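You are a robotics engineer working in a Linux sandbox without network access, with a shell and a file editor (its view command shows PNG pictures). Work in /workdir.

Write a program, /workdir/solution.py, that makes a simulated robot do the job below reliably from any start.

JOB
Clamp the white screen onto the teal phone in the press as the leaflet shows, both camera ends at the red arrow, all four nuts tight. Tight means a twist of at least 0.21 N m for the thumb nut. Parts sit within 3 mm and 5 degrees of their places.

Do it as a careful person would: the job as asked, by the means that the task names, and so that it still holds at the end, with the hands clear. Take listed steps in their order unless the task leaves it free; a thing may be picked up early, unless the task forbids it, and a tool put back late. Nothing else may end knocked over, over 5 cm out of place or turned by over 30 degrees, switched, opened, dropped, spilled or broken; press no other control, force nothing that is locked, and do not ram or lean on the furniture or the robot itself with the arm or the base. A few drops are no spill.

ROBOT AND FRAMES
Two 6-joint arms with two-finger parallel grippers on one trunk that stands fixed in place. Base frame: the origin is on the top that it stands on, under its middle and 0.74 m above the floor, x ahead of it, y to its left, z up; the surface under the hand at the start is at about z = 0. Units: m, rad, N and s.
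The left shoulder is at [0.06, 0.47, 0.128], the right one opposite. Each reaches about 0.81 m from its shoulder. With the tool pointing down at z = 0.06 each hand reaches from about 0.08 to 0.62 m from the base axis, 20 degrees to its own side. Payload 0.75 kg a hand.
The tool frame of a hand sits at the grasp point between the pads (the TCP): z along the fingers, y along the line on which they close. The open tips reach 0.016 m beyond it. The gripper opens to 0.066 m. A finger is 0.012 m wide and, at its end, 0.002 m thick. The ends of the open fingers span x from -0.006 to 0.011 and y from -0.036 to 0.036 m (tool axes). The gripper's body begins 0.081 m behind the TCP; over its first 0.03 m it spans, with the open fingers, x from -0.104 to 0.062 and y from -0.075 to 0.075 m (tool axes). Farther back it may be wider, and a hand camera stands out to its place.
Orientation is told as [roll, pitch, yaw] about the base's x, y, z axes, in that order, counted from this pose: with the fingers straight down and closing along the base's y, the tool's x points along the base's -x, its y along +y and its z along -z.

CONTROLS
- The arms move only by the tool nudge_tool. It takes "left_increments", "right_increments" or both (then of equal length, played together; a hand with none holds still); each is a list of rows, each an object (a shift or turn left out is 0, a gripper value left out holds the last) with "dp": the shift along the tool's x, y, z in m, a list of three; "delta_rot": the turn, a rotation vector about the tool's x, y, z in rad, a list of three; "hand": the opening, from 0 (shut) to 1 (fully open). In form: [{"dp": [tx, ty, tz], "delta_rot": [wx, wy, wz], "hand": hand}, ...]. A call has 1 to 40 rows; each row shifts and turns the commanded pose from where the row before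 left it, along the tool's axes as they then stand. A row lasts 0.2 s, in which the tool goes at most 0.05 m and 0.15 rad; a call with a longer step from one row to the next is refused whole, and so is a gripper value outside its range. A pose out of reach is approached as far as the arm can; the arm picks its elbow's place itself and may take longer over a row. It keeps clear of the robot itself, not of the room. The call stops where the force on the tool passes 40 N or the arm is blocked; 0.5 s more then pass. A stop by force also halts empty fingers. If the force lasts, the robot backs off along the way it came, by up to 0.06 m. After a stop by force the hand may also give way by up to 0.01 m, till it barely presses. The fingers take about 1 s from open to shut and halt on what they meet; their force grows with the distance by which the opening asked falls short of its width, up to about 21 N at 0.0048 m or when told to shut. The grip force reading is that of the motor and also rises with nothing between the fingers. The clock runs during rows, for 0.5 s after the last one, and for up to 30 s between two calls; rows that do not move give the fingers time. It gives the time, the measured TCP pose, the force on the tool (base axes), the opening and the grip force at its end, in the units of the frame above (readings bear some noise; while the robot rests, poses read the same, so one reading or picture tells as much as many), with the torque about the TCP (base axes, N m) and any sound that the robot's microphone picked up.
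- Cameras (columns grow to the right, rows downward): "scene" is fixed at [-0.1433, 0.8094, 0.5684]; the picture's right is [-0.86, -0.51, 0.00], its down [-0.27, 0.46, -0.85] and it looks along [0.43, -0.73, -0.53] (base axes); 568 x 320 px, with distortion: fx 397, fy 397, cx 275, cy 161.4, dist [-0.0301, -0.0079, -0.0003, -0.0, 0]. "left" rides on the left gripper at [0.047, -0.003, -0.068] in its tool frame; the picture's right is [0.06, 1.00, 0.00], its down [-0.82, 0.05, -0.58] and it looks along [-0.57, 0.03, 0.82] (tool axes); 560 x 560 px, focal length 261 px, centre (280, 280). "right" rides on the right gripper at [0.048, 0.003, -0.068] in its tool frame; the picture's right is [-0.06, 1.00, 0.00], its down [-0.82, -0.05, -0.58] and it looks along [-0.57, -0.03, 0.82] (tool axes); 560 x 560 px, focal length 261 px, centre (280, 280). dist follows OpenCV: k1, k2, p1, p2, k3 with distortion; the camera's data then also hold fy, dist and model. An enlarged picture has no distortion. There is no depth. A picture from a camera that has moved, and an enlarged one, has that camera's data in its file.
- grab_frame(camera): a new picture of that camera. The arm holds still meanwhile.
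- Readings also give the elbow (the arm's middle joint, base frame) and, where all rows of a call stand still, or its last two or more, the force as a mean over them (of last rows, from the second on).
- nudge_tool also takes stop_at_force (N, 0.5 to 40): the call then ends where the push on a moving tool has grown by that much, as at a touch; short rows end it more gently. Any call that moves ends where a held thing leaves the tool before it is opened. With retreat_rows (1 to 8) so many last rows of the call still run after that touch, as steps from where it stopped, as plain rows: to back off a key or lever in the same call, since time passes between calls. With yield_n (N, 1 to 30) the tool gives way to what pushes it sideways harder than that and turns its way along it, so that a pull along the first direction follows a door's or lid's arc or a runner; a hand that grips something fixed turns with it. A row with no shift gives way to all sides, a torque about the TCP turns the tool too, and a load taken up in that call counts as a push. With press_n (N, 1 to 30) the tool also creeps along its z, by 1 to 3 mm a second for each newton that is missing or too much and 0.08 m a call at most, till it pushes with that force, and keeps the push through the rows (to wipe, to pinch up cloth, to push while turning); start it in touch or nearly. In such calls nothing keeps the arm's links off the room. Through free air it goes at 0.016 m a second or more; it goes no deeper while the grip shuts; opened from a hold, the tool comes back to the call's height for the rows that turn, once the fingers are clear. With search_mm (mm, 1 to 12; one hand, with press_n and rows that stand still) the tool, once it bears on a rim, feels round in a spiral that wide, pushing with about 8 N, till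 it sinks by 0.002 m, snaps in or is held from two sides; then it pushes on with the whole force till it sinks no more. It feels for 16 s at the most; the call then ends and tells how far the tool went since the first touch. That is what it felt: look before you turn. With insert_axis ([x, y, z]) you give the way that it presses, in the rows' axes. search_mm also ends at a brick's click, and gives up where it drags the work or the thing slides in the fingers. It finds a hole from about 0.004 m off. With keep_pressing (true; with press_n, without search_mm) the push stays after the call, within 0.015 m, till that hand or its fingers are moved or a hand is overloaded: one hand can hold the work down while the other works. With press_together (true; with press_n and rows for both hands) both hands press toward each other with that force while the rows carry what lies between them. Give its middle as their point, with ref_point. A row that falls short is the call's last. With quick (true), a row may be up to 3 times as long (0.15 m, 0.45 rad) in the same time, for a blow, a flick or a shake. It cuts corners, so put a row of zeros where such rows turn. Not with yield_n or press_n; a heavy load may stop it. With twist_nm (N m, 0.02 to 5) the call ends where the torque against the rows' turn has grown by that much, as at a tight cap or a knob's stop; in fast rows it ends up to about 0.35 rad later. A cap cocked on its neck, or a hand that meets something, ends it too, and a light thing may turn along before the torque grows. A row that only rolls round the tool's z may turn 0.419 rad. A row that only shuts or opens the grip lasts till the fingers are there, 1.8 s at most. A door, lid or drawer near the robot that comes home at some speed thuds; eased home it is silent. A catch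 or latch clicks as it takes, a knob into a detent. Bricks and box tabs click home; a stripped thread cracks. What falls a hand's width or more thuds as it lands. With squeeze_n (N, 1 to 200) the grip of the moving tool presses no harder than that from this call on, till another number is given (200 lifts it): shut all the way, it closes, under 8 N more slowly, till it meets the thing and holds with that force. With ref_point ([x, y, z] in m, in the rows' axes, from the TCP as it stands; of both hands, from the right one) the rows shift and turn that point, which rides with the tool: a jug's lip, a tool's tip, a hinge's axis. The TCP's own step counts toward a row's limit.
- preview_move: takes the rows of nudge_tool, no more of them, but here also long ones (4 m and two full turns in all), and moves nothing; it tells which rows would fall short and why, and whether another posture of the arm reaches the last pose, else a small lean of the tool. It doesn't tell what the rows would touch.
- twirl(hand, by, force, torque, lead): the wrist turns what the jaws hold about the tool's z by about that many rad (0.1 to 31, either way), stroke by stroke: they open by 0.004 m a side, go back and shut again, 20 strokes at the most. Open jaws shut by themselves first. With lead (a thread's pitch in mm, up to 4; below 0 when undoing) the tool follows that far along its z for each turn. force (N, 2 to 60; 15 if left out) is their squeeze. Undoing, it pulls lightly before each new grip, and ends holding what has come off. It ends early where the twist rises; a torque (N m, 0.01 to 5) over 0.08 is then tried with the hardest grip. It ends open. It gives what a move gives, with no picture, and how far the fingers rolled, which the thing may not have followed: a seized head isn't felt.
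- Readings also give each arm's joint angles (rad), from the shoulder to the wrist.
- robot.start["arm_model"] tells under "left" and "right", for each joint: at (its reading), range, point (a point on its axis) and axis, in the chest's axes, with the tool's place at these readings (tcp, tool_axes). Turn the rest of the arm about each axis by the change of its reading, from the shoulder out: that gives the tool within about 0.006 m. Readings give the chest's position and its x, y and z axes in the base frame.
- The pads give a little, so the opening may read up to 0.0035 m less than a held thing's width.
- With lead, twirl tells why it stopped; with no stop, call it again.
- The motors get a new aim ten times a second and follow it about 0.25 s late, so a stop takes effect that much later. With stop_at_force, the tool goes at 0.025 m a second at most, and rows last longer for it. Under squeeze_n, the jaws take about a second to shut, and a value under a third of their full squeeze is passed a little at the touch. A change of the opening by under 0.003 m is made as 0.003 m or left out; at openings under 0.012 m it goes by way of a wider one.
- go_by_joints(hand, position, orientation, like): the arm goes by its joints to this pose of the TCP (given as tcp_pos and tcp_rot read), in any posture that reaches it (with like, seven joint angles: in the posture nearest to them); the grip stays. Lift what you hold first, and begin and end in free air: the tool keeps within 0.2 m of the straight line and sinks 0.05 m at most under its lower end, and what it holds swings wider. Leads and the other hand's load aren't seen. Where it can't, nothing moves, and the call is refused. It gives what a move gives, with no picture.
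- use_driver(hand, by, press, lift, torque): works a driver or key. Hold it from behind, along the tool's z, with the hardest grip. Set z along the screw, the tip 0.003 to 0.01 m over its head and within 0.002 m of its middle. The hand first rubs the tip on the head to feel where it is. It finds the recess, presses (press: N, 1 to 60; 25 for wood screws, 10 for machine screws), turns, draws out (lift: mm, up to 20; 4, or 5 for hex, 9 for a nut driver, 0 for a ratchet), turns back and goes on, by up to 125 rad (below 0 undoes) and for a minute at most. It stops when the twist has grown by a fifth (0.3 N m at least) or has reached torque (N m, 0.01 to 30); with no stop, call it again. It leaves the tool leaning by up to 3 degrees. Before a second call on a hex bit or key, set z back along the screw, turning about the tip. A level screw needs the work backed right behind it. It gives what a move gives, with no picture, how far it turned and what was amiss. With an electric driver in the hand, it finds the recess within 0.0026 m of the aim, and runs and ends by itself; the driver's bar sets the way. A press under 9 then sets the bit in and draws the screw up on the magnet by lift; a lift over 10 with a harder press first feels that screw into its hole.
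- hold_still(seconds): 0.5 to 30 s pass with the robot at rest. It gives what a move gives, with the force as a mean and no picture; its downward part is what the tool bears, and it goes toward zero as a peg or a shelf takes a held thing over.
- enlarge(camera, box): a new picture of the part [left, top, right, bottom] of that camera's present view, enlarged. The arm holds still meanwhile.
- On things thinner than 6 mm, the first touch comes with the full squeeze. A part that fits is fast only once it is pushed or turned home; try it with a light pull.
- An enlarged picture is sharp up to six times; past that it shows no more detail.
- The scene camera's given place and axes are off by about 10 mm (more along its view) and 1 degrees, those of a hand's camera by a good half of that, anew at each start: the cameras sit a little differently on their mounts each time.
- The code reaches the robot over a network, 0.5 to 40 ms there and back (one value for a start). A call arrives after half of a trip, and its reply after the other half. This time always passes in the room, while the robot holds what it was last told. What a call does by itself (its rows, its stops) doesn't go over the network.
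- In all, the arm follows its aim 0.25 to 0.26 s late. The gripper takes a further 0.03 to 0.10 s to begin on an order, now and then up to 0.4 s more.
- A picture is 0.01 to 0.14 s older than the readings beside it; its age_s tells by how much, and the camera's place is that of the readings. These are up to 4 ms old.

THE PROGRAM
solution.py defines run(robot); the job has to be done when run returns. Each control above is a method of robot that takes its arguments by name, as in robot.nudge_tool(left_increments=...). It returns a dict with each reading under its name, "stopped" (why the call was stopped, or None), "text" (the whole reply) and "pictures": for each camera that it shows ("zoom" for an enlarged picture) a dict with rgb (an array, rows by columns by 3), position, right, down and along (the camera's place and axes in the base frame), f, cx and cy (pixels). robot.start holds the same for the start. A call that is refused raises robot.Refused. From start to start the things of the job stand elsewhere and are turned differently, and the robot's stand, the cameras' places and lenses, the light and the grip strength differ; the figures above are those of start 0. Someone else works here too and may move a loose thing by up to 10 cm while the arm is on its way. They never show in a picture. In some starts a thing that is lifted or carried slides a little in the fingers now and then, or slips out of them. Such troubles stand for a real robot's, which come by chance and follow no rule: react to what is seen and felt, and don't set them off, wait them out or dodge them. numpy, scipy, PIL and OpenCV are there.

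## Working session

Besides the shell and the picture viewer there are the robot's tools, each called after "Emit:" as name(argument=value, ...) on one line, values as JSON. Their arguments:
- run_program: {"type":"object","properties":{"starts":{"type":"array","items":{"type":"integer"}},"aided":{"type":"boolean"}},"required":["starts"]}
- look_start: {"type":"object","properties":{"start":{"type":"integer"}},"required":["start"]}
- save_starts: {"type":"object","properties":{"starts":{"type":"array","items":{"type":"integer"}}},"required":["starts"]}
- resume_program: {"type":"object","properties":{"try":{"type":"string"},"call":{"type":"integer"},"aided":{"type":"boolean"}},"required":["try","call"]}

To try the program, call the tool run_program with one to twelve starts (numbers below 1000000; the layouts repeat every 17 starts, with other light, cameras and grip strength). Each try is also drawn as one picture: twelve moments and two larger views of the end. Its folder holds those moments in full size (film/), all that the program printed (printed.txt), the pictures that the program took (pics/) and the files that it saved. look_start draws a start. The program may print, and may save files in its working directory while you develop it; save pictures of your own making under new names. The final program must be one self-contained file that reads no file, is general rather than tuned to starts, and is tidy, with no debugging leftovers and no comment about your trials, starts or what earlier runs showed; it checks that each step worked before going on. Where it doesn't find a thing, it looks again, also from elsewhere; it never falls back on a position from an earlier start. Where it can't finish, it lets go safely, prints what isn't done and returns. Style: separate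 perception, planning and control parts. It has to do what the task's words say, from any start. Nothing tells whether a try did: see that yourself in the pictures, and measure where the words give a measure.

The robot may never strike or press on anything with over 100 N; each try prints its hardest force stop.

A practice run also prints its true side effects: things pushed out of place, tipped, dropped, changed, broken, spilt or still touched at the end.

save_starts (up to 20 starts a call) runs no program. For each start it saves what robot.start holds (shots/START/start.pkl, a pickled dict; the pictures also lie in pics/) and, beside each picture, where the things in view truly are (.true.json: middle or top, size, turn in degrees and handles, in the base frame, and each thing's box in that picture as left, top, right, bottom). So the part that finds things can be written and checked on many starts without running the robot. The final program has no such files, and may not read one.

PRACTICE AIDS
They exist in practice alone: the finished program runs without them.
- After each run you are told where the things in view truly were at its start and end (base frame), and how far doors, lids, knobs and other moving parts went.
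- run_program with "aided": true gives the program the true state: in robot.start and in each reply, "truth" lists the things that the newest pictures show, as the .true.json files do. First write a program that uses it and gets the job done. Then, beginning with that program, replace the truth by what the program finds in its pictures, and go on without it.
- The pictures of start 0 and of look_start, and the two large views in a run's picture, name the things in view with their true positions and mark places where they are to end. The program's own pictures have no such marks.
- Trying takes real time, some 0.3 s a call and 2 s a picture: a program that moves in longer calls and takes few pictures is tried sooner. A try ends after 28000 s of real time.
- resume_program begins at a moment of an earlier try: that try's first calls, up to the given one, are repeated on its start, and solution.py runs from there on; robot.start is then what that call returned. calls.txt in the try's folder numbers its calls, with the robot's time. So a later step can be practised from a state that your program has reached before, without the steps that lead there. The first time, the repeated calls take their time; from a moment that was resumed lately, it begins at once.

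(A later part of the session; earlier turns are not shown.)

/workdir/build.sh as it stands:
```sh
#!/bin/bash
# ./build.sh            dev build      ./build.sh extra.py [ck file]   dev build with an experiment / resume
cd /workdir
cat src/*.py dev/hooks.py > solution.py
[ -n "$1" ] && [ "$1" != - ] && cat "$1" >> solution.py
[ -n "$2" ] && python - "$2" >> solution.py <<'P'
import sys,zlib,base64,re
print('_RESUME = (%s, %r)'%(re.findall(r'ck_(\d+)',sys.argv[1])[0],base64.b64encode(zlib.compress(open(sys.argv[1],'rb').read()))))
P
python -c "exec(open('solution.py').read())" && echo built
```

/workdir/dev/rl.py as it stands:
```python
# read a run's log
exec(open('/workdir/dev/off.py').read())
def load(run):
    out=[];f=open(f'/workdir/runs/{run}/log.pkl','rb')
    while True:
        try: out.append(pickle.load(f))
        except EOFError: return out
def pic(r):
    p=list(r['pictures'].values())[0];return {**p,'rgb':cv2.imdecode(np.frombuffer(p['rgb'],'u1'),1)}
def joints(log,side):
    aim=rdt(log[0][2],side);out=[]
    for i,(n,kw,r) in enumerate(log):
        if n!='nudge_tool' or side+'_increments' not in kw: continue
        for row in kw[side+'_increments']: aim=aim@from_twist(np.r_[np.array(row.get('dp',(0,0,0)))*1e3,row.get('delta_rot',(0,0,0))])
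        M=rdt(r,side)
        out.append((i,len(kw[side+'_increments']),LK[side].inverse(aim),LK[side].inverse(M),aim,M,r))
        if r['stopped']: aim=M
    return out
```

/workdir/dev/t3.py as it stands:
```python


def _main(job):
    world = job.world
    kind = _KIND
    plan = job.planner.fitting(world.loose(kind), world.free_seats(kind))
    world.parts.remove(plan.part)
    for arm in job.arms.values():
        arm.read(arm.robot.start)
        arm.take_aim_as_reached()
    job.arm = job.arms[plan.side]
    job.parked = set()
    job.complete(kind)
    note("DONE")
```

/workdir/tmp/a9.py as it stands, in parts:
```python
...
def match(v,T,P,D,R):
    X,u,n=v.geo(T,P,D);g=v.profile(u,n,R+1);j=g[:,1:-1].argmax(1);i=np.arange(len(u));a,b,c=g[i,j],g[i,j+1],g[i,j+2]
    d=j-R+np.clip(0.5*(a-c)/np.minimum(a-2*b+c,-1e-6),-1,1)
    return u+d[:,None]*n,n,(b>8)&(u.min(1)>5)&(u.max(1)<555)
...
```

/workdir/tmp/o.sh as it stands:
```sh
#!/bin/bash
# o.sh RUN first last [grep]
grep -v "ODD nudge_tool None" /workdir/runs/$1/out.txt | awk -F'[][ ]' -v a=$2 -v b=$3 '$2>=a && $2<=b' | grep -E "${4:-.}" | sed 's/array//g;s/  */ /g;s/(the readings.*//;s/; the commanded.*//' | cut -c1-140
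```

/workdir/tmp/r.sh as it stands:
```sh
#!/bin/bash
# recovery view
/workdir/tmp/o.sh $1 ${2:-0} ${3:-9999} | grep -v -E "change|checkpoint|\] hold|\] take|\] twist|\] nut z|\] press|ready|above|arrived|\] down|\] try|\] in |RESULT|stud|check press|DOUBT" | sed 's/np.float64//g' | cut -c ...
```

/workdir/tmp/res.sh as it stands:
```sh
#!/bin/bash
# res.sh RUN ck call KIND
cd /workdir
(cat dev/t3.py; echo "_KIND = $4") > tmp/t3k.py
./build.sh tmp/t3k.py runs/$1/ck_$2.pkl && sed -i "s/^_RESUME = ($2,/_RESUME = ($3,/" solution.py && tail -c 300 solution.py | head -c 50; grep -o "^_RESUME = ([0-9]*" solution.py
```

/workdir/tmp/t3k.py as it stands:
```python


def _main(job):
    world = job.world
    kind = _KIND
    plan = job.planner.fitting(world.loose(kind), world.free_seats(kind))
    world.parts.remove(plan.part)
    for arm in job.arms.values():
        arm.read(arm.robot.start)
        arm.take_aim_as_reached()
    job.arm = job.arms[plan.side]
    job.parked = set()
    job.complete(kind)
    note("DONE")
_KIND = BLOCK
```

Emit:
resume_program(try="035_start22", call=130, aided=true)

```text
start 22: the program ran to its end; ended at 593 s after 176 calls; force stops 0; side effects: none; picture: runs/036_start22/film.png
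truly, at the start (base frame, m): press base middle [0.256, -0.012, 0.028], turned -165.0 degrees; silicone pad middle [0.286, 0.18, 0.013], turned -84.0 degrees; teal phone body middle [0.271, 0.329, 0.014], turned -84.0 degrees; screen bezel middle [0.373, 0.188, 0.012], turned -84.0 degrees; white touch screen middle [0.359, 0.337, 0.012], turned -84.0 degrees; yellow cushion middle [0.461, 0.197, 0.014], turned -84.0 degrees; corner block middle [0.243, -0.341, 0.012], turned 142.0 degrees; spacer sleeve middle [0.177, -0.265, 0.011], turned 175.0 degrees; corner block middle [0.113, -0.216, 0.012], turned 76.0 degrees; spacer sleeve middle [0.48, 0.07, 0.011], turned -4.0 degrees; corner block middle [0.273, -0.256, 0.012], turned 102.0 degrees; spacer sleeve middle [0.251, -0.168, 0.011], turned -73.0 degrees; corner block middle [0.448, -0.151, 0.012], turned -82.0 degrees; spacer sleeve middle [0.337, -0.463, 0.011], turned 159.0 degrees; pressure plate middle [0.511, -0.38, 0.02], turned -3.0 degrees; thumb nut middle [0.409, -0.024, 0.008], turned 145.0 degrees
truly, at the end (base frame, m): press base middle [0.256, -0.012, 0.028], turned -165.0 degrees; silicone pad middle [0.286, 0.18, 0.013], turned -84.0 degrees; teal phone body middle [0.271, 0.329, 0.014], turned -84.0 degrees; screen bezel middle [0.373, 0.188, 0.012], turned -84.0 degrees; white touch screen middle [0.359, 0.337, 0.012], turned -84.0 degrees; yellow cushion middle [0.461, 0.197, 0.014], turned -84.0 degrees; corner block middle [0.193, -0.002, 0.024], turned 105.0 degrees; spacer sleeve middle [0.177, -0.265, 0.011], turned 175.0 degrees; corner block middle [0.306, 0.028, 0.024], turned 15.0 degrees; spacer sleeve middle [0.48, 0.07, 0.011], turned -4.0 degrees; corner block middle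 [0.319, -0.021, 0.024], turned -75.0 degrees; spacer sleeve middle [0.251, -0.168, 0.011], turned -73.0 degrees; corner block middle [0.207, -0.051, 0.024], turned -165.0 degrees; spacer sleeve middle [0.337, -0.463, 0.011], turned 159.0 degrees; pressure plate middle [0.511, -0.38, 0.02], turned -3.0 degrees; thumb nut middle [0.409, -0.024, 0.008], turned 145.0 degrees
```

```bash
cd /workdir && bash tmp/r.sh 036_start22 | head -60; tmp/res.sh 035_start32 135 158 BLOCK; sed -n 154,162p runs/035_start32/calls.txt
```

```text
[136 232s] search corner block [ 365.39 -102.82]
[136 232s] suspect corner block [ 404. -144. 0.]
[138 235s] FOUND sup 0.75 col 0.74 seen 1.00 (([ 405.92, -146.19, -0.04]), ([ 0.59, 0.59, -0.56]))
[138 235s] PLAN corner block right cost 0.36 tilt 125 table [ 271.51 -344.9 ]
[143 263s] FOUND sup 0.81 col 0.86 seen 1.00 (([ 406.22, -146.99, -0.17]), ([ 0.58, 0.58, -0.58]))
[146 284s] FOUND sup 0.85 col 1.00 seen 1.00 (([ 406.37, -146.98, -0.19]), ([ 0.58, 0.59, -0.56]))
[159 323s] put down [ 280.23 -340.5 0. ] [ 0.58 0.58 -0.58] [ 0.21 -0.5 8.51 0.12 -0.35 -0.21]
[162 328s] PLAN corner block right cost 1.30 tilt 88 table [ 124.26 -147.38]
[167 336s] FOUND sup 0.88 col 1.00 seen 1.00 (([ 277.33, -357.01, -2.86]), ([ 0.02, 0.99, -0.1 ]))
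[167 336s] PLAN corner block right cost 0.15 tilt 96 table [ 274.03 -350.34]
[172 360s] FOUND sup 0.74 col 1.00 seen 1.00 (([ 278.47, -355.88, -0.45]), ([0.01, 1. , 0.04]))
[175 380s] FOUND sup 0.68 col 0.70 seen 1.00 (([ 278.48, -356.23, 0.68]), ([-0. , 1. , 0.02]))
[187 412s] put down [ 279.72 -339.68 0. ] [ 0. 1. -0.] [-0.3 0.3 0.66 0.14 -0.19 -0.11]
[190 417s] PLAN corner block right cost 2.52 tilt 47 table [ 118.96 -141.8 ]
[195 427s] FOUND sup 0.97 col 0.81 seen 1.00 (([ 278.87, -341.62, 0.18]), ([ 1. , -0.01, 0.01]))
[195 427s] PLAN corner block right cost 4.02 tilt 47 table [ 118.96 -141.8 ]
[216 478s] put down [ 118.96 -138.15 -0. ] [-0. -0. 1.] [-1.06 1.85 0.67 0.28 0.16 -0.38]
[219 483s] PLAN corner block right cost 0.05 tilt 0 seat [206.62 -51.57]
[248 520s] PLAN corner block right cost 0.26 tilt 0 seat [320.08 -21.18]
[277 557s] PLAN corner block right cost 0.46 tilt 12 seat [305.13 27.19]
[306 593s] DONE
[306 593s] end; real 373 s, cpu 155 s
built
A0AWqdAlg6AoYzE7sX0TFu0GqS422cerVHkIzbNcR77y5PXsyf_RESUME = (158
154 265.7 s nudge_tool
155 266.6 s nudge_tool
156 267.6 s nudge_tool
157 268.7 s nudge_tool
158 270.2 s nudge_tool
159 276.0 s nudge_tool
160 276.7 s nudge_tool
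161 276.7 s grab_frame
162 278.8 s nudge_tool
```

Emit:
resume_program(try="035_start32", call=158, aided=true)

```text
start 32: the program ran to its end; ended at 431 s after 96 calls; force stops 0; side effects: none; picture: runs/037_start32/film.png
truly, at the start (base frame, m): press base middle [0.321, 0.048, 0.028], turned 80.0 degrees; silicone pad middle [0.231, 0.273, 0.013], turned -93.0 degrees; teal phone body middle [0.24, 0.423, 0.014], turned -93.0 degrees; screen bezel middle [0.319, 0.268, 0.012], turned -93.0 degrees; white touch screen middle [0.328, 0.418, 0.012], turned -93.0 degrees; yellow cushion middle [0.407, 0.263, 0.014], turned -93.0 degrees; corner block middle [0.079, 0.123, 0.012], turned -52.0 degrees; spacer sleeve middle [0.212, -0.064, 0.011], turned -147.0 degrees; corner block middle [0.29, -0.322, 0.012], turned -51.0 degrees; spacer sleeve middle [0.122, -0.129, 0.011], turned 124.0 degrees; corner block middle [0.119, 0.031, 0.012], turned 94.0 degrees; spacer sleeve middle [0.212, 0.093, 0.011], turned 37.0 degrees; corner block middle [0.113, -0.059, 0.012], turned 122.0 degrees; spacer sleeve middle [0.291, -0.199, 0.011], turned -46.0 degrees; pressure plate middle [0.452, -0.282, 0.02], turned 60.0 degrees; thumb nut middle [0.39, -0.121, 0.008], turned 60.0 degrees
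truly, at the end (base frame, m): press base middle [0.321, 0.048, 0.028], turned 80.0 degrees; silicone pad middle [0.231, 0.273, 0.013], turned -93.0 degrees; teal phone body middle [0.24, 0.423, 0.014], turned -93.0 degrees; screen bezel middle [0.319, 0.268, 0.012], turned -93.0 degrees; white touch screen middle [0.328, 0.418, 0.012], turned -93.0 degrees; yellow cushion middle [0.407, 0.263, 0.014], turned -93.0 degrees; corner block middle [0.286, -0.005, 0.024], turned 170.0 degrees; spacer sleeve middle [0.212, -0.064, 0.011], turned -147.0 degrees; corner block middle [0.336, -0.014, 0.024], turned -100.0 degrees; spacer sleeve middle [0.122, -0.129, 0.011], turned 124.0 degrees; corner block middle [0.307, 0.11, 0.024], turned 80.0 degrees; spacer sleeve middle [0.212, 0.093, 0.011], turned 37.0 degrees; corner block middle [0.356, 0.101, 0.024], turned -10.0 degrees; spacer sleeve middle [0.291, -0.199, 0.011], turned -46.0 degrees; pressure plate middle [0.452, -0.282, 0.02], turned 60.0 degrees; thumb nut middle [0.39, -0.121, 0.008], turned 60.0 degrees
```

```bash
cd /workdir && ./build.sh && cp -r src src_038 && cat tmp/verdict.py
```

```text
built
# verdict.py RUN...: last truth of all job parts relative to the press
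exec(open('/workdir/dev/rl.py').read())
import sys
for run in sys.argv[1:]:
    log=load(run);best=None
    for i,(n,kw,r) in enumerate(log):
        T=r.get('truth')
        if T and any('base' in t['name'] for t in T) and any('screen' in t['name'] and 'white' in t['name'] for t in T): best=(i,T)
    i,T=best;b=[t for t in T if 'base' in t['name']][0];P=level_pose(*np.array(b['centre'][:2])*1e3,0,np.radians(b['yaw']))
    out=[]
    for t in T:
        c=transform(inv(P),np.array(t['centre'])*1e3)
        if abs(c[0])<105 and abs(c[1])<65 and 'base' not in t['name']:
            out.append('%s(%.0f,%.0f,%.0f|%d,%d)'%(t['name'].split()[-1][:5],*c,(t['yaw']-b['yaw']+180)%360-180,t['tilt']))
    print(run,i,'of',len(log),' '.join(out))
```

Emit:
run_program(starts=[39,44,46,49,34,41], aided=true)

```text
start 39: the program ran to its end; ended at 1673 s after 1184 calls; force stops 0; side effects: none; picture: runs/038_start39/film.png
truly, at the start (base frame, m): press base middle [0.256, -0.012, 0.028], turned -165.0 degrees; silicone pad middle [0.286, 0.18, 0.013], turned -84.0 degrees; teal phone body middle [0.271, 0.329, 0.014], turned -84.0 degrees; screen bezel middle [0.373, 0.188, 0.012], turned -84.0 degrees; white touch screen middle [0.359, 0.337, 0.012], turned -84.0 degrees; yellow cushion middle [0.461, 0.197, 0.014], turned -84.0 degrees; corner block middle [0.243, -0.341, 0.012], turned 142.0 degrees; spacer sleeve middle [0.177, -0.265, 0.011], turned 175.0 degrees; corner block middle [0.113, -0.216, 0.012], turned 76.0 degrees; spacer sleeve middle [0.48, 0.07, 0.011], turned -4.0 degrees; corner block middle [0.273, -0.256, 0.012], turned 102.0 degrees; spacer sleeve middle [0.251, -0.168, 0.011], turned -73.0 degrees; corner block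 middle [0.448, -0.151, 0.012], turned -82.0 degrees; spacer sleeve middle [0.337, -0.463, 0.011], turned 159.0 degrees; pressure plate middle [0.511, -0.38, 0.02], turned -3.0 degrees; thumb nut middle [0.409, -0.024, 0.008], turned 145.0 degrees
truly, at the end (base frame, m): press base middle [0.256, -0.012, 0.028], turned -164.0 degrees; spacer sleeve middle [0.352, -0.033, 0.029], turned 176.0 degrees; pressure plate middle [0.257, -0.011, 0.059], turned 16.0 degrees; thumb nut middle [0.326, 0.056, 0.057], turned 28.0 degrees; thumb nut middle [0.351, -0.033, 0.057], turned -179.0 degrees; thumb nut middle [0.16, 0.008, 0.057], turned 43.0 degrees; thumb nut middle [0.186, -0.08, 0.057], turned -24.0 degrees; phone parts rest middle [0.362, 0.262, 0.006], turned -84.0 degrees

start 44: the program ran to its end; ended at 1592 s after 1231 calls; force stops 0; side effects: none; picture: runs/038_start44/film.png
truly, at the start (base frame, m): press base middle [0.363, 0.068, 0.028], turned -110.0 degrees; silicone pad middle [0.203, 0.332, 0.013], turned -97.0 degrees; teal phone body middle [0.221, 0.481, 0.014], turned -97.0 degrees; screen bezel middle [0.29, 0.321, 0.012], turned -97.0 degrees; white touch screen middle [0.309, 0.47, 0.012], turned -97.0 degrees; yellow cushion middle [0.378, 0.31, 0.014], turned -97.0 degrees; corner block middle [0.298, -0.238, 0.012], turned -134.0 degrees; spacer sleeve middle [0.189, -0.255, 0.011], turned -153.0 degrees; corner block middle [0.236, 0.133, 0.012], turned 11.0 degrees; spacer sleeve middle [0.412, -0.376, 0.011], turned -173.0 degrees; spacer sleeve middle [0.256, -0.163, 0.011], turned -5.0 degrees; corner block middle [0.169, 0.049, 0.012], turned 17.0 degrees; spacer sleeve middle [0.217, -0.092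, 0.011], turned 149.0 degrees; pressure plate middle [0.445, -0.25, 0.02], turned -180.0 degrees; thumb nut middle [0.388, -0.093, 0.008], turned -118.0 degrees; thumb nut middle [0.309, -0.146, 0.008], turned 84.0 degrees
truly, at the end (base frame, m): press base middle [0.363, 0.068, 0.028], turned -110.0 degrees; pressure plate middle [0.363, 0.068, 0.059], turned -111.0 degrees; thumb nut middle [0.29, 0.004, 0.057], turned -83.0 degrees; thumb nut middle [0.35, 0.165, 0.057], turned -175.0 degrees; thumb nut middle [0.437, 0.133, 0.057], turned 171.0 degrees; thumb nut middle [0.377, -0.028, 0.057], turned -136.0 degrees; phone parts rest middle [0.296, 0.396, 0.006], turned -97.0 degrees

start 46: the program ran to its end; ended at 1659 s after 1278 calls; force stops 0; side effects: none; picture: runs/038_start46/film.png
truly, at the start (base frame, m): press base middle [0.382, 0.061, 0.028], turned -72.0 degrees; silicone pad middle [0.292, 0.272, 0.013], turned -88.0 degrees; teal phone body middle [0.285, 0.421, 0.014], turned -88.0 degrees; screen bezel middle [0.38, 0.275, 0.012], turned -88.0 degrees; white touch screen middle [0.373, 0.425, 0.012], turned -88.0 degrees; yellow cushion middle [0.467, 0.279, 0.014], turned -88.0 degrees; corner block middle [0.22, 0.046, 0.012], turned -27.0 degrees; spacer sleeve middle [0.186, 0.105, 0.011], turned -67.0 degrees; corner block middle [0.017, -0.145, 0.012], turned 145.0 degrees; spacer sleeve middle [0.372, -0.396, 0.011], turned 176.0 degrees; corner block middle [0.205, -0.143, 0.012], turned -39.0 degrees; spacer sleeve middle [0.139, 0.057, 0.011], turned -91.0 degrees; corner block middle [0.277, -0.372, 0.012], turned -20.0 degrees; spacer sleeve middle [0.359, -0.333, 0.011], turned 37.0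 degrees; pressure plate middle [0.461, -0.223, 0.02], turned -94.0 degrees; thumb nut middle [0.227, -0.038, 0.008], turned 73.0 degrees
truly, at the end (base frame, m): press base middle [0.35, 0.032, 0.028], turned -87.0 degrees; pressure plate middle [0.351, 0.032, 0.059], turned -87.0 degrees; thumb nut middle [0.392, 0.12, 0.057], turned 131.0 degrees; thumb nut middle [0.3, 0.116, 0.057], turned 113.0 degrees; thumb nut middle [0.4, -0.052, 0.057], turned 47.0 degrees; thumb nut middle [0.308, -0.056, 0.057], turned 93.0 degrees; phone parts rest middle [0.372, 0.35, 0.006], turned -88.0 degrees

start 49: the program ran to its end; ended at 1625 s after 1227 calls; force stops 0; side effects: none; picture: runs/038_start49/film.png
truly, at the start (base frame, m): press base middle [0.321, 0.048, 0.028], turned 80.0 degrees; silicone pad middle [0.231, 0.273, 0.013], turned -93.0 degrees; teal phone body middle [0.24, 0.423, 0.014], turned -93.0 degrees; screen bezel middle [0.319, 0.268, 0.012], turned -93.0 degrees; white touch screen middle [0.328, 0.418, 0.012], turned -93.0 degrees; yellow cushion middle [0.407, 0.263, 0.014], turned -93.0 degrees; corner block middle [0.079, 0.123, 0.012], turned -52.0 degrees; spacer sleeve middle [0.212, -0.064, 0.011], turned -147.0 degrees; corner block middle [0.29, -0.322, 0.012], turned -51.0 degrees; spacer sleeve middle [0.122, -0.129, 0.011], turned 124.0 degrees; corner block middle [0.119, 0.031, 0.012], turned 94.0 degrees; spacer sleeve middle [0.212, 0.093, 0.011], turned 37.0 degrees; corner block middle [0.113, -0.059, 0.012], turned 122.0 degrees; spacer sleeve middle [0.291, -0.199, 0.011], turned -46.0 degrees; pressure plate middle [0.452, -0.282, 0.02], turned 60.0 degrees; thumb nut middle [0.39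, -0.121, 0.008], turned 60.0 degrees
truly, at the end (base frame, m): press base middle [0.321, 0.048, 0.028], turned 80.0 degrees; spacer sleeve middle [0.29, 0.141, 0.029], turned 59.0 degrees; pressure plate middle [0.32, 0.047, 0.059], turned 80.0 degrees; thumb nut middle [0.261, -0.029, 0.057], turned 99.0 degrees; thumb nut middle [0.29, 0.141, 0.057], turned 109.0 degrees; thumb nut middle [0.351, -0.044, 0.057], turned 108.0 degrees; thumb nut middle [0.381, 0.125, 0.057], turned -60.0 degrees; phone parts rest middle [0.319, 0.343, 0.006], turned -93.0 degrees

start 34: the program ran to its end; ended at 1591 s after 1221 calls; force stops 0; side effects: none; picture: runs/038_start34/film.png
truly, at the start (base frame, m): press base middle [0.401, 0.031, 0.028], turned -96.0 degrees; silicone pad middle [0.24, 0.275, 0.013], turned -96.0 degrees; teal phone body middle [0.257, 0.424, 0.014], turned -96.0 degrees; screen bezel middle [0.327, 0.266, 0.012], turned -96.0 degrees; white touch screen middle [0.344, 0.415, 0.012], turned -96.0 degrees; yellow cushion middle [0.415, 0.256, 0.014], turned -96.0 degrees; corner block middle [0.221, 0.083, 0.012], turned -145.0 degrees; spacer sleeve middle [0.272, 0.035, 0.011], turned -32.0 degrees; corner block middle [0.426, -0.139, 0.012], turned 0.0 degrees; spacer sleeve middle [0.383, -0.117, 0.011], turned 126.0 degrees; corner block middle [0.192, -0.291, 0.012], turned 167.0 degrees; spacer sleeve middle [0.474, -0.109, 0.011], turned 94.0 degrees; corner block middle [0.301, -0.121, 0.012], turned -76.0 degrees; spacer sleeve middle [0.273, -0.19, 0.011], turned -159.0 degrees; pressure plate middle [0.512, -0.318, 0.02], turned 25.0 degrees; thumb nut middle [0.192, -0.071, 0.008], turned 17.0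 degrees
truly, at the end (base frame, m): press base middle [0.4, 0.032, 0.028], turned -96.0 degrees; pressure plate middle [0.4, 0.031, 0.059], turned 84.0 degrees; thumb nut middle [0.364, 0.122, 0.057], turned -9.0 degrees; thumb nut middle [0.437, -0.059, 0.057], turned 102.0 degrees; thumb nut middle [0.455, 0.112, 0.057], turned 22.0 degrees; thumb nut middle [0.346, -0.049, 0.057], turned -161.0 degrees; phone parts rest middle [0.332, 0.34, 0.006], turned -96.0 degrees

start 41: the program ran to its end; ended at 1624 s after 1213 calls; force stops 0; side effects: none; picture: runs/038_start41/film.png
truly, at the start (base frame, m): press base middle [0.3, -0.032, 0.028], turned -5.0 degrees; silicone pad middle [0.241, 0.189, 0.013], turned -86.0 degrees; teal phone body middle [0.23, 0.338, 0.014], turned -86.0 degrees; screen bezel middle [0.328, 0.195, 0.012], turned -86.0 degrees; white touch screen middle [0.318, 0.345, 0.012], turned -86.0 degrees; yellow cushion middle [0.416, 0.201, 0.014], turned -86.0 degrees; corner block middle [0.44, 0.042, 0.012], turned -60.0 degrees; spacer sleeve middle [0.056, 0.092, 0.011], turned -122.0 degrees; corner block middle [0.366, -0.197, 0.012], turned 115.0 degrees; spacer sleeve middle [0.223, -0.323, 0.011], turned -139.0 degrees; corner block middle [0.113, -0.138, 0.012], turned -152.0 degrees; corner block middle [0.121, 0.059, 0.012], turned 37.0 degrees; spacer sleeve middle [0.14, -0.197, 0.011], turned -3.0 degrees; pressure plate middle [0.527, -0.294, 0.02], turned -173.0 degrees; thumb nut middle [0.328, -0.14, 0.008], turned 28.0 degrees; thumb nut middle [0.288, -0.203, 0.008], turned -58.0 degrees
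truly, at the end (base frame, m): press base middle [0.288, -0.018, 0.028], turned -1.0 degrees; spacer sleeve middle [0.202, -0.063, 0.029], turned -101.0 degrees; pressure plate middle [0.288, -0.018, 0.059], turned 179.0 degrees; thumb nut middle [0.373, -0.065, 0.057], turned 33.0 degrees; thumb nut middle [0.202, 0.029, 0.057], turned -34.0 degrees; thumb nut middle [0.374, 0.027, 0.057], turned 154.0 degrees; thumb nut middle [0.201, -0.063, 0.057], turned -148.0 degrees; phone parts rest middle [0.319, 0.269, 0.006], turned -86.0 degrees
```

```bash
cd /workdir; R=$(ls runs | grep ^038); python tmp/verdict.py $R; for r in $R; do echo == $r; bash tmp/o.sh $r 0 9999 "TROUBLE|DONE|TWIST|SLID|PUSH|felt|ODD|Error|end;|search" | tr '\n' ';' | cut -c1-1500; echo; done
```

```text
038_start34 1221 of 1222 pad(-0,1,20|0,0) body(0,0,25|0,0) scree(1,0,31|0,0) cushi(0,0,36|0,0) block(-58,-25,24|-180,0) sleev(-86,-46,29|86,0) block(59,26,24|0,0) sleev(87,46,29|-111,0) block(59,-25,24|-90,0) sleev(-85,46,29|-77,0) block(-58,26,24|90,0) sleev(87,-45,29|-68,0) plate(1,0,59|-180,0) nut(-86,-45,57|87,0) nut(87,46,57|-162,0)
038_start39 1184 of 1185 body(0,1,25|0,0) bezel(0,0,29|-180,0) scree(0,1,31|0,0) cushi(0,0,36|-180,0) block(58,-25,24|-90,0) sleev(86,-46,29|-67,0) block(-58,-26,24|-180,0) block(-58,26,24|90,0) sleev(85,46,29|107,0) block(58,26,24|0,0) sleev(-86,47,29|-20,0) plate(-1,-1,59|-180,0) nut(-86,-46,57|-168,0) nut(-86,46,57|-15,0) nut(87,-46,57|-153,0)
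038_start41 1213 of 1214 pad(0,0,20|0,0) body(0,0,25|0,0) bezel(0,0,29|0,0) scree(-0,1,31|0,0) cushi(0,0,36|0,0) block(59,26,24|0,0) sleev(86,47,29|-123,0) block(-58,25,24|90,0) sleev(-85,-46,29|-100,0) block(-59,-26,24|-180,0) block(58,-25,24|-90,0) sleev(-87,45,29|52,0) plate(0,0,59|-180,0) nut(86,-46,57|34,0) nut(-87,45,57|-33,0)
038_start44 1231 of 1232 pad(-0,1,20|0,0) body(0,0,25|0,0) bezel(-0,1,29|0,0) scree(-0,1,31|0,0) cushi(-1,-0,36|0,0) sleev(86,46,29|-27,0) block(-59,-25,24|-180,0) sleev(-85,47,29|-53,0) sleev(86,-45,29|113,0) block(-59,27,24|90,0) sleev(-86,-45,29|-55,0) plate(0,0,59|-1,0) nut(85,-47,57|27,0) nut(-87,-45,57|-65,0) nut(-86,47,57|-79,0)
038_start46 1278 of 1279 pad(1,-1,20|0,0) body(1,-0,25|0,0) bezel(1,-0,29|-1,0) scree(-0,0,31|-1,0) cushi(-0,0,36|0,0) block(-58,26,24|89,0) sleev(-87,-46,29|23,0) block(-58,-25,24|179,0) sleev(87,46,29|-33,0) block(58,25,24|0,0) sleev(-86,47,29|-92,0) block(59,-26,24|-91,0) sleev(86,-47,29|173,0) plate(0,1,59|0,0) nut(-86,47,57|-142,0)
038_start49 1227 of 1228 pad(0,0,20|-180,0) body(0,0,25|0,0) bezel(0,0,29|-180,0) scree(0,0,31|0,0) cushi(1,0,36|-180,0) block(58,-25,24|-90,0) sleev(-85,46,29|126,0) block(-58,-26,24|-180,0) sleev(86,-46,29|68,0) block(58,26,24|0,0) sleev(86,47,29|-21,0) block(-58,25,24|90,0) sleev(-86,-46,29|-117,0) plate(-1,1,59|0,0) nut(-86,46,57|19,0)
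== 038_start34
[197 309s] ODD nudge_tool stopped in row 3 (left hand): it sank and bears again, or is held from two sides;[235 358s] PUSH [412.86 -11.62 36.47] 14.97;[312 453s] ODD nudge_tool stopped in row 6 (left hand): the held thing left the tool;[312 453s] TROUBLE stopped in row 6 (left hand): the held thing left the tool;[368 528s] hold [-3.79 0.14 0.58 -0.53 0. 0.04] gap 56.1 SLID;[706 934s] TWIST 0.44;[829 1096s] TWIST 0.41;[946 1255s] TWIST 0.44;[1000 1332s] hold [ 0.47 0.07 2.06 -0.3 0.78 4.69] gap 26.2 SLID;[1091 1444s] TWIST 0.09;[1121 1472s] TWIST 0.32;[1140 1495s] TWIST 0.46;[1166 1526s] TWIST 0.48;[1191 1552s] TWIST 0.47;[1215 1580s] TWIST 0.45;[1221 1591s] DONE;[1221 1591s] end; real 2110 s, cpu 112 s;

== 038_start39
[88 174s] hold [-0.95 -0.06 -2.02 0.22 -0.53 0.1 ] gap 22.9 SLID;[159 269s] ODD nudge_tool stopped in row 3 (right hand): it sank and bears again, or is held from two sides;[236 374s] hold [-1.41 0.46 -1.63 0.22 -0.64 0.04] gap 57.8 SLID;[329 483s] hold [-3.47 0.05 -0.11 -0.17 0.14 -0.13] gap 56.5 SLID;[418 610s] ODD nudge_tool stopped in row 3 (right hand): it sank and bears again, or is held from two sides;[500 723s] TROUBLE the fingers did not close on the pressure plate;[526 779s] felt [ 0.55 1.04 -0.26 0.49 -1.03 -0.11];[646 941s] TWIST 0.43;[781 1118s] TWIST 0.48;[812 1162s] hold [ -5.39 0.31 -0.54 -0.89 -4.16 -10.46] gap 25.0 SLID;[813 1163s] TROUBLE the nut sits askew in the fingers;[936 1338s] TWIST 0.42;[1067 1521s] TWIST 0.4;[1090 1548s] TWIST 0.47;[1125 1594s] TWIST 0.48;[1154 1630s] TWIST 0.32;[1178 1661s] TWIST 0.51;[1184 1673s] DONE;[1184 1673s] end; real 2324 s, cpu 112 s;

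== 038_start41
[179 275s] ODD nudge_tool stopped in row 3 (left hand): it sank and bears again, or is held from two sides;[217 335s] hold [-1.19 0.1 -2.73 0.38 0.34 0.25] gap 23.2 SLID;[227 344s] TROUBLE as the corner block is held, the fingers do not fit into the press;[688 956s] TWIST 0.43;[806 1107s] TWIST 0.42;[917 1253s] TWIST 0.41;[1079 1469s] TWIST 0.42;[1118 1511s] TWIST 0.48;[1150 1547s] TWIST 0.49;[1177 1575s] TWIST 0.42;[1207 1613s] TWIST 0.42;[1213 1624s] DONE;[1213 1624s] end; real 2209 s, cpu 117 s;

== 038_start44
[329 437s] hold [-3.85 0.16 1.67 -0.02 0.06 -0.11] gap 56.1 SLID;[633 843s] TWIST 0.44;[648 870s] search thumb nut [ 99. -242.21];[783 1035s] TWIST 0.37;[924 1228s] TWIST 0.41;[964 1287s] TROUBLE the nut sits askew in the fingers;[1107 1460s] TWIST 0.4;[1138 1492s] TWIST 0.44;[1163 1516s] TWIST 0.44;[1189 1543s] TWIST 0.38;[1225 1582s] TWIST 0.43;[1231 1592s] DONE;[1231 1592s] end; real 2134 s, cpu 132 s;

== 038_start46
[149 224s] ODD nudge_tool stopped in row 3 (right hand): it sank and bears again, or is held from two sides;[184 270s] ODD nudge_tool stopped in row 3 (right hand): it sank and bears again, or is held from two sides;[375 504s] hold [-2.73 0.03 1.2 0.19 0.36 0.13] gap 56.3 SLID;[420 556s] ODD nudge_tool stopped in row 3 (right hand): it sank and bears again, or is held from two sides;[505 667s] hold [-0.28 -0.07 -2.05 0.05 -0.05 0.01] gap 16.8 SLID;[543 718s] hold [ 1.06 0.11 3.04 -0.2 -0.1 0.18] gap 19.6 SLID;[565 748s] hold [-2.39 0.04 -2.26 -0.04 -0.29 -8.08] gap 24.8 SLID;[662 878s] TWIST 0.45;[683 908s] TROUBLE the nut sits askew in the fingers;[821 1083s] TWIST 0.41;[935 1244s] TWIST 0.42;[1091 1451s] TWIST 0.41;[1123 1489s] TWIST 0.52;[1157 1529s] TWIST 0.33;[1183 1557s] TWIST 0.45;[1242 1620s] TWIST 0.27;[1272 1647s] TWIST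 0.49;[1278 1659s] DONE;[1278 1659s] end; real 2436 s, cpu 106 s;

== 038_start49
[332 498s] hold [-2.9 0.04 0.12 0.65 0.1 -0.05] gap 56.3 SLID;[471 660s] ODD nudge_tool stopped in row 3 (left hand): it sank and bears again, or is held from two sides;[601 843s] TWIST 0.43;[726 1006s] TWIST 0.4;[876 1201s] TWIST 0.4;[894 1230s] hold [ 1.03 0. 3.86 -0.06 -0.19 8.1 ] gap 25.0 SLID;[916 1264s] hold [-1.73 -0.08 -1.8 0.47 0.22 6.73] gap 25.0 SLID;[1097 1463s] TWIST 0.4;[1122 1498s] TWIST 0.49;[1160 1541s] TWIST 0.52;[1190 1576s] TWIST 0.47;[1221 1614s] TWIST 0.58;[1227 1625s] DONE;[1227 1625s] end; real 2278 s, cpu 130 s;
```

```bash
cd /workdir && ls runs/038_start39 | grep -v ck_; cat runs/038_start39/printed.txt | tail -5; diff -r src src_038 && echo same
```

```text
calls.txt
film
film.png
log.pkl
out.txt
pics
printed.txt
solution.py
same
```

```bash
cd /workdir && bash tmp/o.sh 038_start34 288 350; echo; bash tmp/o.sh 038_start39 485 530; echo;  bash tmp/o.sh 038_start46 1185 1275 | cut -c1-110
```

```text
[289 428s] press [-0.15 -0.09 -0.1 0.06 -0.05 0. ]
[292 430s] press [-0.05 0.11 0.12 0.04 -0.03 0. ]
[294 431s] hold [ 0.09 -0.01 0.04 -0.03 -0.04 0.02] gap 57.5 
[294 431s] ready [-0.94 1.61 15.76 0.19 0.57 -0.32] [ 3.14 0.02 11.59]
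[295 432s] above [-0.6 0.67 7.37 0.28 0.58 -0.07]
[296 433s] down [ 0.8 0.36 5.13 0.24 -0.24 0.11]
[299 437s] checkpoint
[301 438s] RESULT bezel sup 0.91 col 1.00 seen 0.80 [-0.16 -0.02 -0.53 -0.16 -0.05 0.3 ]
[301 438s] checkpoint
[301 438s] PLAN screen left cost 0.99 tilt 6 seat [399.22 33.32]
[304 443s] change [ 2.01 -0.53 0. ] [0. 0. 0.15]
[307 446s] change [ 2.03 -0.23 -1. ] [ 0. -0. 0.04]
[310 449s] take screen at [341.06 417.1 10. ] err [-1.02 -0.5 -0.64 -0.12 0.11 -0.05]
[312 453s] ODD nudge_tool stopped in row 6 (left hand): the held thing left the tool
[312 453s] TROUBLE stopped in row 6 (left hand): the held thing left the tool
[317 460s] put down [340.99 416.66 11. ] [ 0. -0. 1.] [-0.11 -0.42 7.15 -0.12 -0.25 -0.08]
[320 465s] PLAN screen left cost 1.01 tilt 6 seat [399.22 33.32]
[323 474s] change [ -3.29 -21.59 -0. ] [ 0. 0. 10.88]
[323 474s] PLAN screen left cost 0.97 tilt 6 seat [399.22 33.32]
[326 483s] change [ 1.71 -0.06 0. ] [0. 0. 0.06]
[329 486s] change [ 1.58 0.23 -1.03] [ 0. -0. 0.06]
[333 490s] take screen at [320.24 420.68 9.97] err [ 2.05 0.51 4.08 -0.15 -1.01 0.5 ]
[337 495s] hold [-0.24 -0.06 0.24 -0.2 -0.27 -0.16] gap 57.5 
[338 499s] arrived [ 1.98 1.85 -11.34 1.51 0.24 0.22] bend 0.8
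[340 500s] hold [ 0.03 0.01 0.14 0.03 0.04 -0.06] gap 57.5 
[342 500s] press [ 0.02 -0.08 -0.04 0.03 -0.08 -0.02]
[345 503s] press [ 0.07 -0.02 0.13 -0.03 -0.05 0.06]
[347 504s] hold [-0. -0. -0.03 -0.04 -0.02 0.01] gap 57.5 
[347 504s] ready [-1.91 0.39 9.8 0.65 0.56 -0.37] [ 2.2 -0.05 16. ]
[350 508s] above [-1.06 -0.02 5.52 0.58 0.39 -0.12]

[485 698s] checkpoint
[487 699s] RESULT sleeve sup 0.94 col 1.00 seen 0.84 [ 0.3 1.59 3.48 -0.5 0.08 0. ]
[487 699s] checkpoint
[487 699s] PLAN pressure plate right cost 0.09 tilt 0 seat [255.9 -11.94]
[491 710s] press [-0. 0.02 0.05 -0. 0.05 0. ]
[494 715s] change [-1.16 -0.58 0. ] [ 0. 0. -0.02]
[497 718s] change [-1.25 -0.67 -1.79] [-0. 0. 0.05]
[499 722s] take pressure plate at [ 512.16 -379.85 -1.79] err [ 0.64 0.1 -3.46 -0.24 0.21 0.17]
[500 723s] TROUBLE the fingers did not close on the pressure plate
[503 728s] PLAN pressure plate right cost 0.39 tilt 12 seat [256.83 -11.44]
[506 733s] press [-0.04 0.01 -0.03 -0.01 0.09 -0. ]
[509 739s] change [0.31 0.05 1.79] [ 0. -0. -0.06]
[512 742s] change [ 0.35 -0.25 0.4 ] [ 0. -0. -0.03]
[514 746s] take pressure plate at [ 511.82 -379.58 -1.39] err [-1.44 -0.57 -2.1 0.22 0.38 -0.24]
[518 750s] hold [ 0.28 0.01 -0.53 -0.21 0.51 0.01] gap 19.6 
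[519 756s] arrived [ 0.21 -0.15 -6.54 -1.17 -0.56 -0.2 ] bend 1.15
[521 757s] hold [ 0.02 0.13 -0.16 -0.31 -0.05 0.15] gap 19.6 
[521 757s] ready [ 0.04 -0.31 41.12 -0.95 -0.55 -0.3 ] [ 5.54 0.14 30.05]
[523 759s] above [ 0.26 -0.28 18.27 -0.21 -0.08 0.07]
[524 761s] try [ 0.35 0.68 5.35 -0.33 0.19 -0.39]
[524 761s] in [ 0.35 0.68 5.35 -0.33 0.19 -0.39]
[525 762s] down [ 0.95 0.9 2.94 -0.04 -0.04 -0.17]
[526 779s] felt [ 0.55 1.04 -0.26 0.49 -1.03 -0.11]
[529 784s] checkpoint

[1188 1563s] check press [0.41 0.13 0. 0. 0. 0.02] [(([350., 32., 28.]), -87.0, 0, [0.0, 0.056])]
[1198 1578s] nut z 48.95 [-1.41 -2.08 -0.58] [(([392., 120., 57.]), 131.0, 0, [0.049, 0.064])]
[1202 1582s] nut z 49.02 [ 0.55 -1.58 -3.07] [(([392., 120., 57.]), 131.0, 0, [0.049, 0.064])]
[1206 1585s] nut z 48.83 [ 1.01 -0.5 -2.68] [(([392., 120., 57.]), 131.0, 0, [0.049, 0.064])]
[1210 1588s] nut z 49.07 [ 0.32 -1.44 -3.02] [(([392., 120., 57.]), 131.0, 0, [0.049, 0.064])]
[1215 1594s] twist 0.09 idle 0 q6 -0.503 gap 26.9 [(([392., 120., 57.]), 131.0, 0, [0.049, 0.064])]
[1216 1595s] twist 0.07 idle 0 q6 -0.435 gap 26.9 [(([392., 120., 57.]), 131.0, 0, [0.049, 0.064])]
[1217 1596s] twist 0.16 idle 0 q6 -0.351 gap 26.9 [(([392., 120., 56.]), 131.0, 0, [0.049, 0.064])]
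[1218 1597s] twist 0.13 idle 0 q6 -0.218 gap 26.9 [(([392., 120., 56.]), 131.0, 0, [0.049, 0.064])]
[1219 1598s] twist 0.18 idle 0 q6 -0.097 gap 26.9 [(([392., 120., 56.]), 131.0, 0, [0.049, 0.064])]
[1220 1599s] twist 0.20 idle 0 q6 0.035 gap 26.9 [(([392., 120., 56.]), 131.0, 0, [0.049, 0.064])]
[1221 1600s] twist 0.18 idle 0 q6 0.072 gap 26.9 [(([392., 120., 56.]), 131.0, 0, [0.049, 0.064])]
[1222 1601s] twist 0.18 idle 0 q6 0.126 gap 26.9 [(([392., 120., 56.]), 131.0, 0, [0.049, 0.064])]
[1223 1602s] twist 0.18 idle 0 q6 0.203 gap 26.9 [(([392., 120., 56.]), 131.0, 0, [0.049, 0.064])]
[1224 1602s] twist 0.16 idle 0 q6 0.321 gap 26.9 [(([392., 120., 56.]), 131.0, 0, [0.049, 0.064])]
[1225 1604s] twist 0.24 idle 0 q6 0.448 gap 26.9 [(([392., 120., 56.]), 131.0, 0, [0.049, 0.064])]
[1226 1604s] twist 0.19 idle 0 q6 0.484 gap 26.9 [(([392., 120., 56.]), 131.0, 0, [0.049, 0.064])]
[1227 1605s] twist 0.17 idle 0 q6 0.518 gap 26.9 [(([392., 120., 56.]), 131.0, 0, [0.049, 0.064])]
[1228 1606s] twist 0.24 idle 0 q6 0.571 gap 26.9 [(([392., 120., 56.]), 131.0, 0, [0.049, 0.064])]
[1229 1607s] twist 0.18 idle 0 q6 0.606 gap 26.9 [(([392., 120., 56.]), 131.0, 0, [0.049, 0.064])]
[1230 1608s] twist 0.24 idle 0 q6 0.657 gap 26.9 [(([392., 120., 56.]), 131.0, 0, [0.049, 0.064])]
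[1231 1609s] twist 0.21 idle 0 q6 0.700 gap 26.9 [(([392., 120., 56.]), 131.0, 0, [0.049, 0.064])]
[1232 1610s] twist 0.19 idle 0 q6 0.728 gap 26.9 [(([392., 120., 56.]), 131.0, 0, [0.049, 0.064])]
[1233 1611s] twist 0.22 idle 0 q6 0.768 gap 26.9 [(([392., 120., 56.]), 131.0, 0, [0.049, 0.064])]
[1234 1612s] twist 0.25 idle 0 q6 0.795 gap 26.9 [(([392., 120., 56.]), 131.0, 0, [0.049, 0.064])]
[1235 1613s] twist 0.25 idle 0 q6 0.836 gap 26.9 [(([392., 120., 56.]), 131.0, 0, [0.049, 0.064])]
[1236 1614s] twist 0.23 idle 0 q6 0.864 gap 26.9 [(([392., 120., 56.]), 131.0, 0, [0.049, 0.064])]
[1237 1615s] twist 0.26 idle 0 q6 0.902 gap 26.9 [(([392., 120., 56.]), 131.0, 0, [0.049, 0.064])]
[1238 1616s] twist 0.29 idle 0 q6 0.937 gap 26.9 [(([392., 120., 56.]), 131.0, 0, [0.049, 0.064])]
[1239 1617s] twist 0.22 idle 0 q6 0.974 gap 26.9 [(([392., 120., 56.]), 131.0, 0, [0.049, 0.064])]
[1240 1618s] twist 0.25 idle 0 q6 1.012 gap 26.9 [(([392., 120., 56.]), 131.0, 0, [0.049, 0.064])]
[1241 1618s] twist 0.26 idle 0 q6 1.038 gap 26.6 [(([392., 120., 56.]), 131.0, 0, [0.049, 0.064])]
[1242 1620s] TWIST 0.27
[1246 1622s] nut z 48.61 [-2.9 -1.93 -2.69] [(([392., 120., 56.]), 131.0, 0, [0.049, 0.064])]
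[1250 1626s] nut z 48.76 [-1.22 0.15 -2.8 ] [(([392., 120., 56.]), 131.0, 0, [0.049, 0.064])]
[1254 1629s] nut z 48.60 [-0.27 -0.81 -2.86] [(([392., 120., 56.]), 131.0, 0, [0.049, 0.064])]
[1258 1633s] nut z 48.68 [ 0.18 -1.15 -2.86] [(([392., 120., 56.]), 131.0, 0, [0.049, 0.064])]
[1263 1638s] twist 0.29 idle 0 q6 0.916 gap 26.9 [(([392., 120., 57.]), 131.0, 0, [0.049, 0.064])]
[1264 1639s] twist 0.25 idle 0 q6 0.950 gap 26.9 [(([392., 120., 57.]), 131.0, 0, [0.049, 0.064])]
[1265 1640s] twist 0.23 idle 0 q6 0.990 gap 26.9 [(([392., 120., 57.]), 131.0, 0, [0.049, 0.064])]
[1266 1641s] twist 0.20 idle 0 q6 1.028 gap 26.6 [(([392., 120., 57.]), 131.0, 0, [0.049, 0.064])]
[1267 1642s] twist 0.17 idle 0 q6 1.062 gap 26.6 [(([392., 120., 57.]), 131.0, 0, [0.049, 0.064])]
[1268 1643s] twist 0.12 idle 0 q6 1.115 gap 26.2 [(([392., 120., 57.]), 131.0, 0, [0.049, 0.064])]
[1269 1644s] twist -0.03 idle 0 q6 1.206 gap 25.5 [(([392., 120., 57.]), 131.0, 0, [0.049, 0.064])]
[1270 1645s] twist 0.35 idle 0 q6 1.297 gap 25.2 [(([392., 120., 57.]), 131.0, 0, [0.049, 0.064])]
[1271 1646s] twist 0.63 idle 0 q6 1.316 gap 25.2 [(([392., 120., 57.]), 131.0, 0, [0.049, 0.064])]
[1272 1647s] TWIST 0.49
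```

```bash
cd /workdir && cat > tmp/st2.py <<'E'
import re,sys,numpy as np,collections
for run in sys.argv[1:]:
    groups=[];cur=[];last=-99
    for l in open(f'/workdir/runs/{run}/out.txt'):
        m=re.match(r'\[(\d+) .*nut z ([\d.]+) \[(.*?)\]',l)
        if m:
            c=int(m[1]);v=[float(x) for x in m[3].split()]
            if c-last>4 and cur: groups.append(cur);cur=[]
            cur.append((c,v));last=c
    groups.append(cur)
    print(run,collections.Counter(len(g) for g in groups))
    for g in groups:
        if len(g)>=4: print('   ',g[0][0],' | '.join(' '.join('%.1f'%x for x in v) for c,v in g))
E
python tmp/st2.py $(ls runs | grep ^038)
```

```text
038_start34 Counter({1: 17, 2: 6, 3: 3, 4: 3})
    625 0.7 1.8 2.9 | 2.0 2.4 1.1 | -0.2 -1.4 -3.4 | 2.6 2.6 3.9
    770 1.3 -1.1 1.7 | 0.5 0.5 -3.2 | 1.3 -1.6 1.6 | 1.0 -1.1 0.1
    1049 -1.4 -0.7 0.5 | 0.8 -1.1 -1.9 | -0.8 0.7 -1.8 | -0.4 -0.6 0.0
038_start39 Counter({1: 21, 2: 7, 3: 3})
038_start41 Counter({1: 22, 4: 4, 2: 2, 3: 2})
    975 0.7 -1.9 -2.0 | -1.5 -1.3 -2.0 | -1.1 1.0 0.2 | -0.6 0.5 0.3
    1029 0.1 -0.5 2.8 | -0.2 -0.1 -4.2 | -1.8 -0.3 -1.1 | 0.1 -1.5 0.9
    1094 1.6 -3.9 -2.7 | 0.6 0.4 -2.0 | 0.3 -2.2 -2.0 | 0.1 -2.3 -2.2
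    1133 -2.4 -0.6 -2.5 | -0.8 -0.7 -2.1 | -1.3 -0.6 -1.9 | -0.2 -0.7 -1.2
038_start44 Counter({1: 17, 2: 5, 3: 5, 4: 2})
    697 0.4 1.5 1.7 | -0.7 0.8 -3.1 | -1.6 0.9 -2.0 | -0.2 0.3 -3.7
    1204 -1.1 -4.5 -3.0 | -1.7 -0.1 -0.9 | 0.6 1.4 0.2 | 1.1 0.2 -1.6
038_start46 Counter({1: 19, 4: 5, 2: 4, 3: 2})
    774 0.7 -0.7 -2.0 | -0.8 -0.3 -2.0 | -2.3 1.1 -4.7 | -1.0 0.8 -1.7
    1047 0.9 -0.2 2.1 | 0.4 -1.0 -1.9 | 1.6 -0.3 0.5 | 0.0 -0.8 -0.4
    1106 1.0 -4.3 -2.9 | -0.5 -1.5 -2.8 | 0.2 -0.6 -2.3 | 0.2 -0.4 -0.5
    1198 -1.4 -2.1 -0.6 | 0.6 -1.6 -3.1 | 1.0 -0.5 -2.7 | 0.3 -1.4 -3.0
    1246 -2.9 -1.9 -2.7 | -1.2 0.1 -2.8 | -0.3 -0.8 -2.9 | 0.2 -1.1 -2.9
038_start49 Counter({1: 13, 4: 7, 2: 6, 3: 2})
    651 1.6 0.5 0.8 | 2.4 0.8 -0.9 | 0.7 -1.6 -0.4 | 0.9 -1.3 0.1
    940 0.6 -0.9 -3.8 | -0.2 0.1 -5.7 | 0.3 0.6 -5.5 | -0.9 0.2 -4.8
    961 -0.7 -0.2 -4.5 | -0.6 0.9 -5.6 | 0.5 -0.4 -3.9 | -0.1 -0.4 -3.6
    982 0.2 -1.9 -2.8 | 1.0 -0.7 -3.7 | 0.2 -1.4 -3.6 | 0.6 0.3 -2.6
    1018 0.2 -0.5 -2.1 | 0.0 0.2 -3.7 | -0.7 0.1 -3.5 | 1.1 -0.0 -4.2
    1039 -0.9 0.2 -3.9 | -1.1 0.5 -4.6 | 0.3 0.6 -3.6 | -0.0 -0.2 -3.8
    1137 -2.5 2.6 -2.6 | -0.5 0.8 -2.6 | 0.8 1.2 -2.5 | -0.7 0.1 -0.8
```

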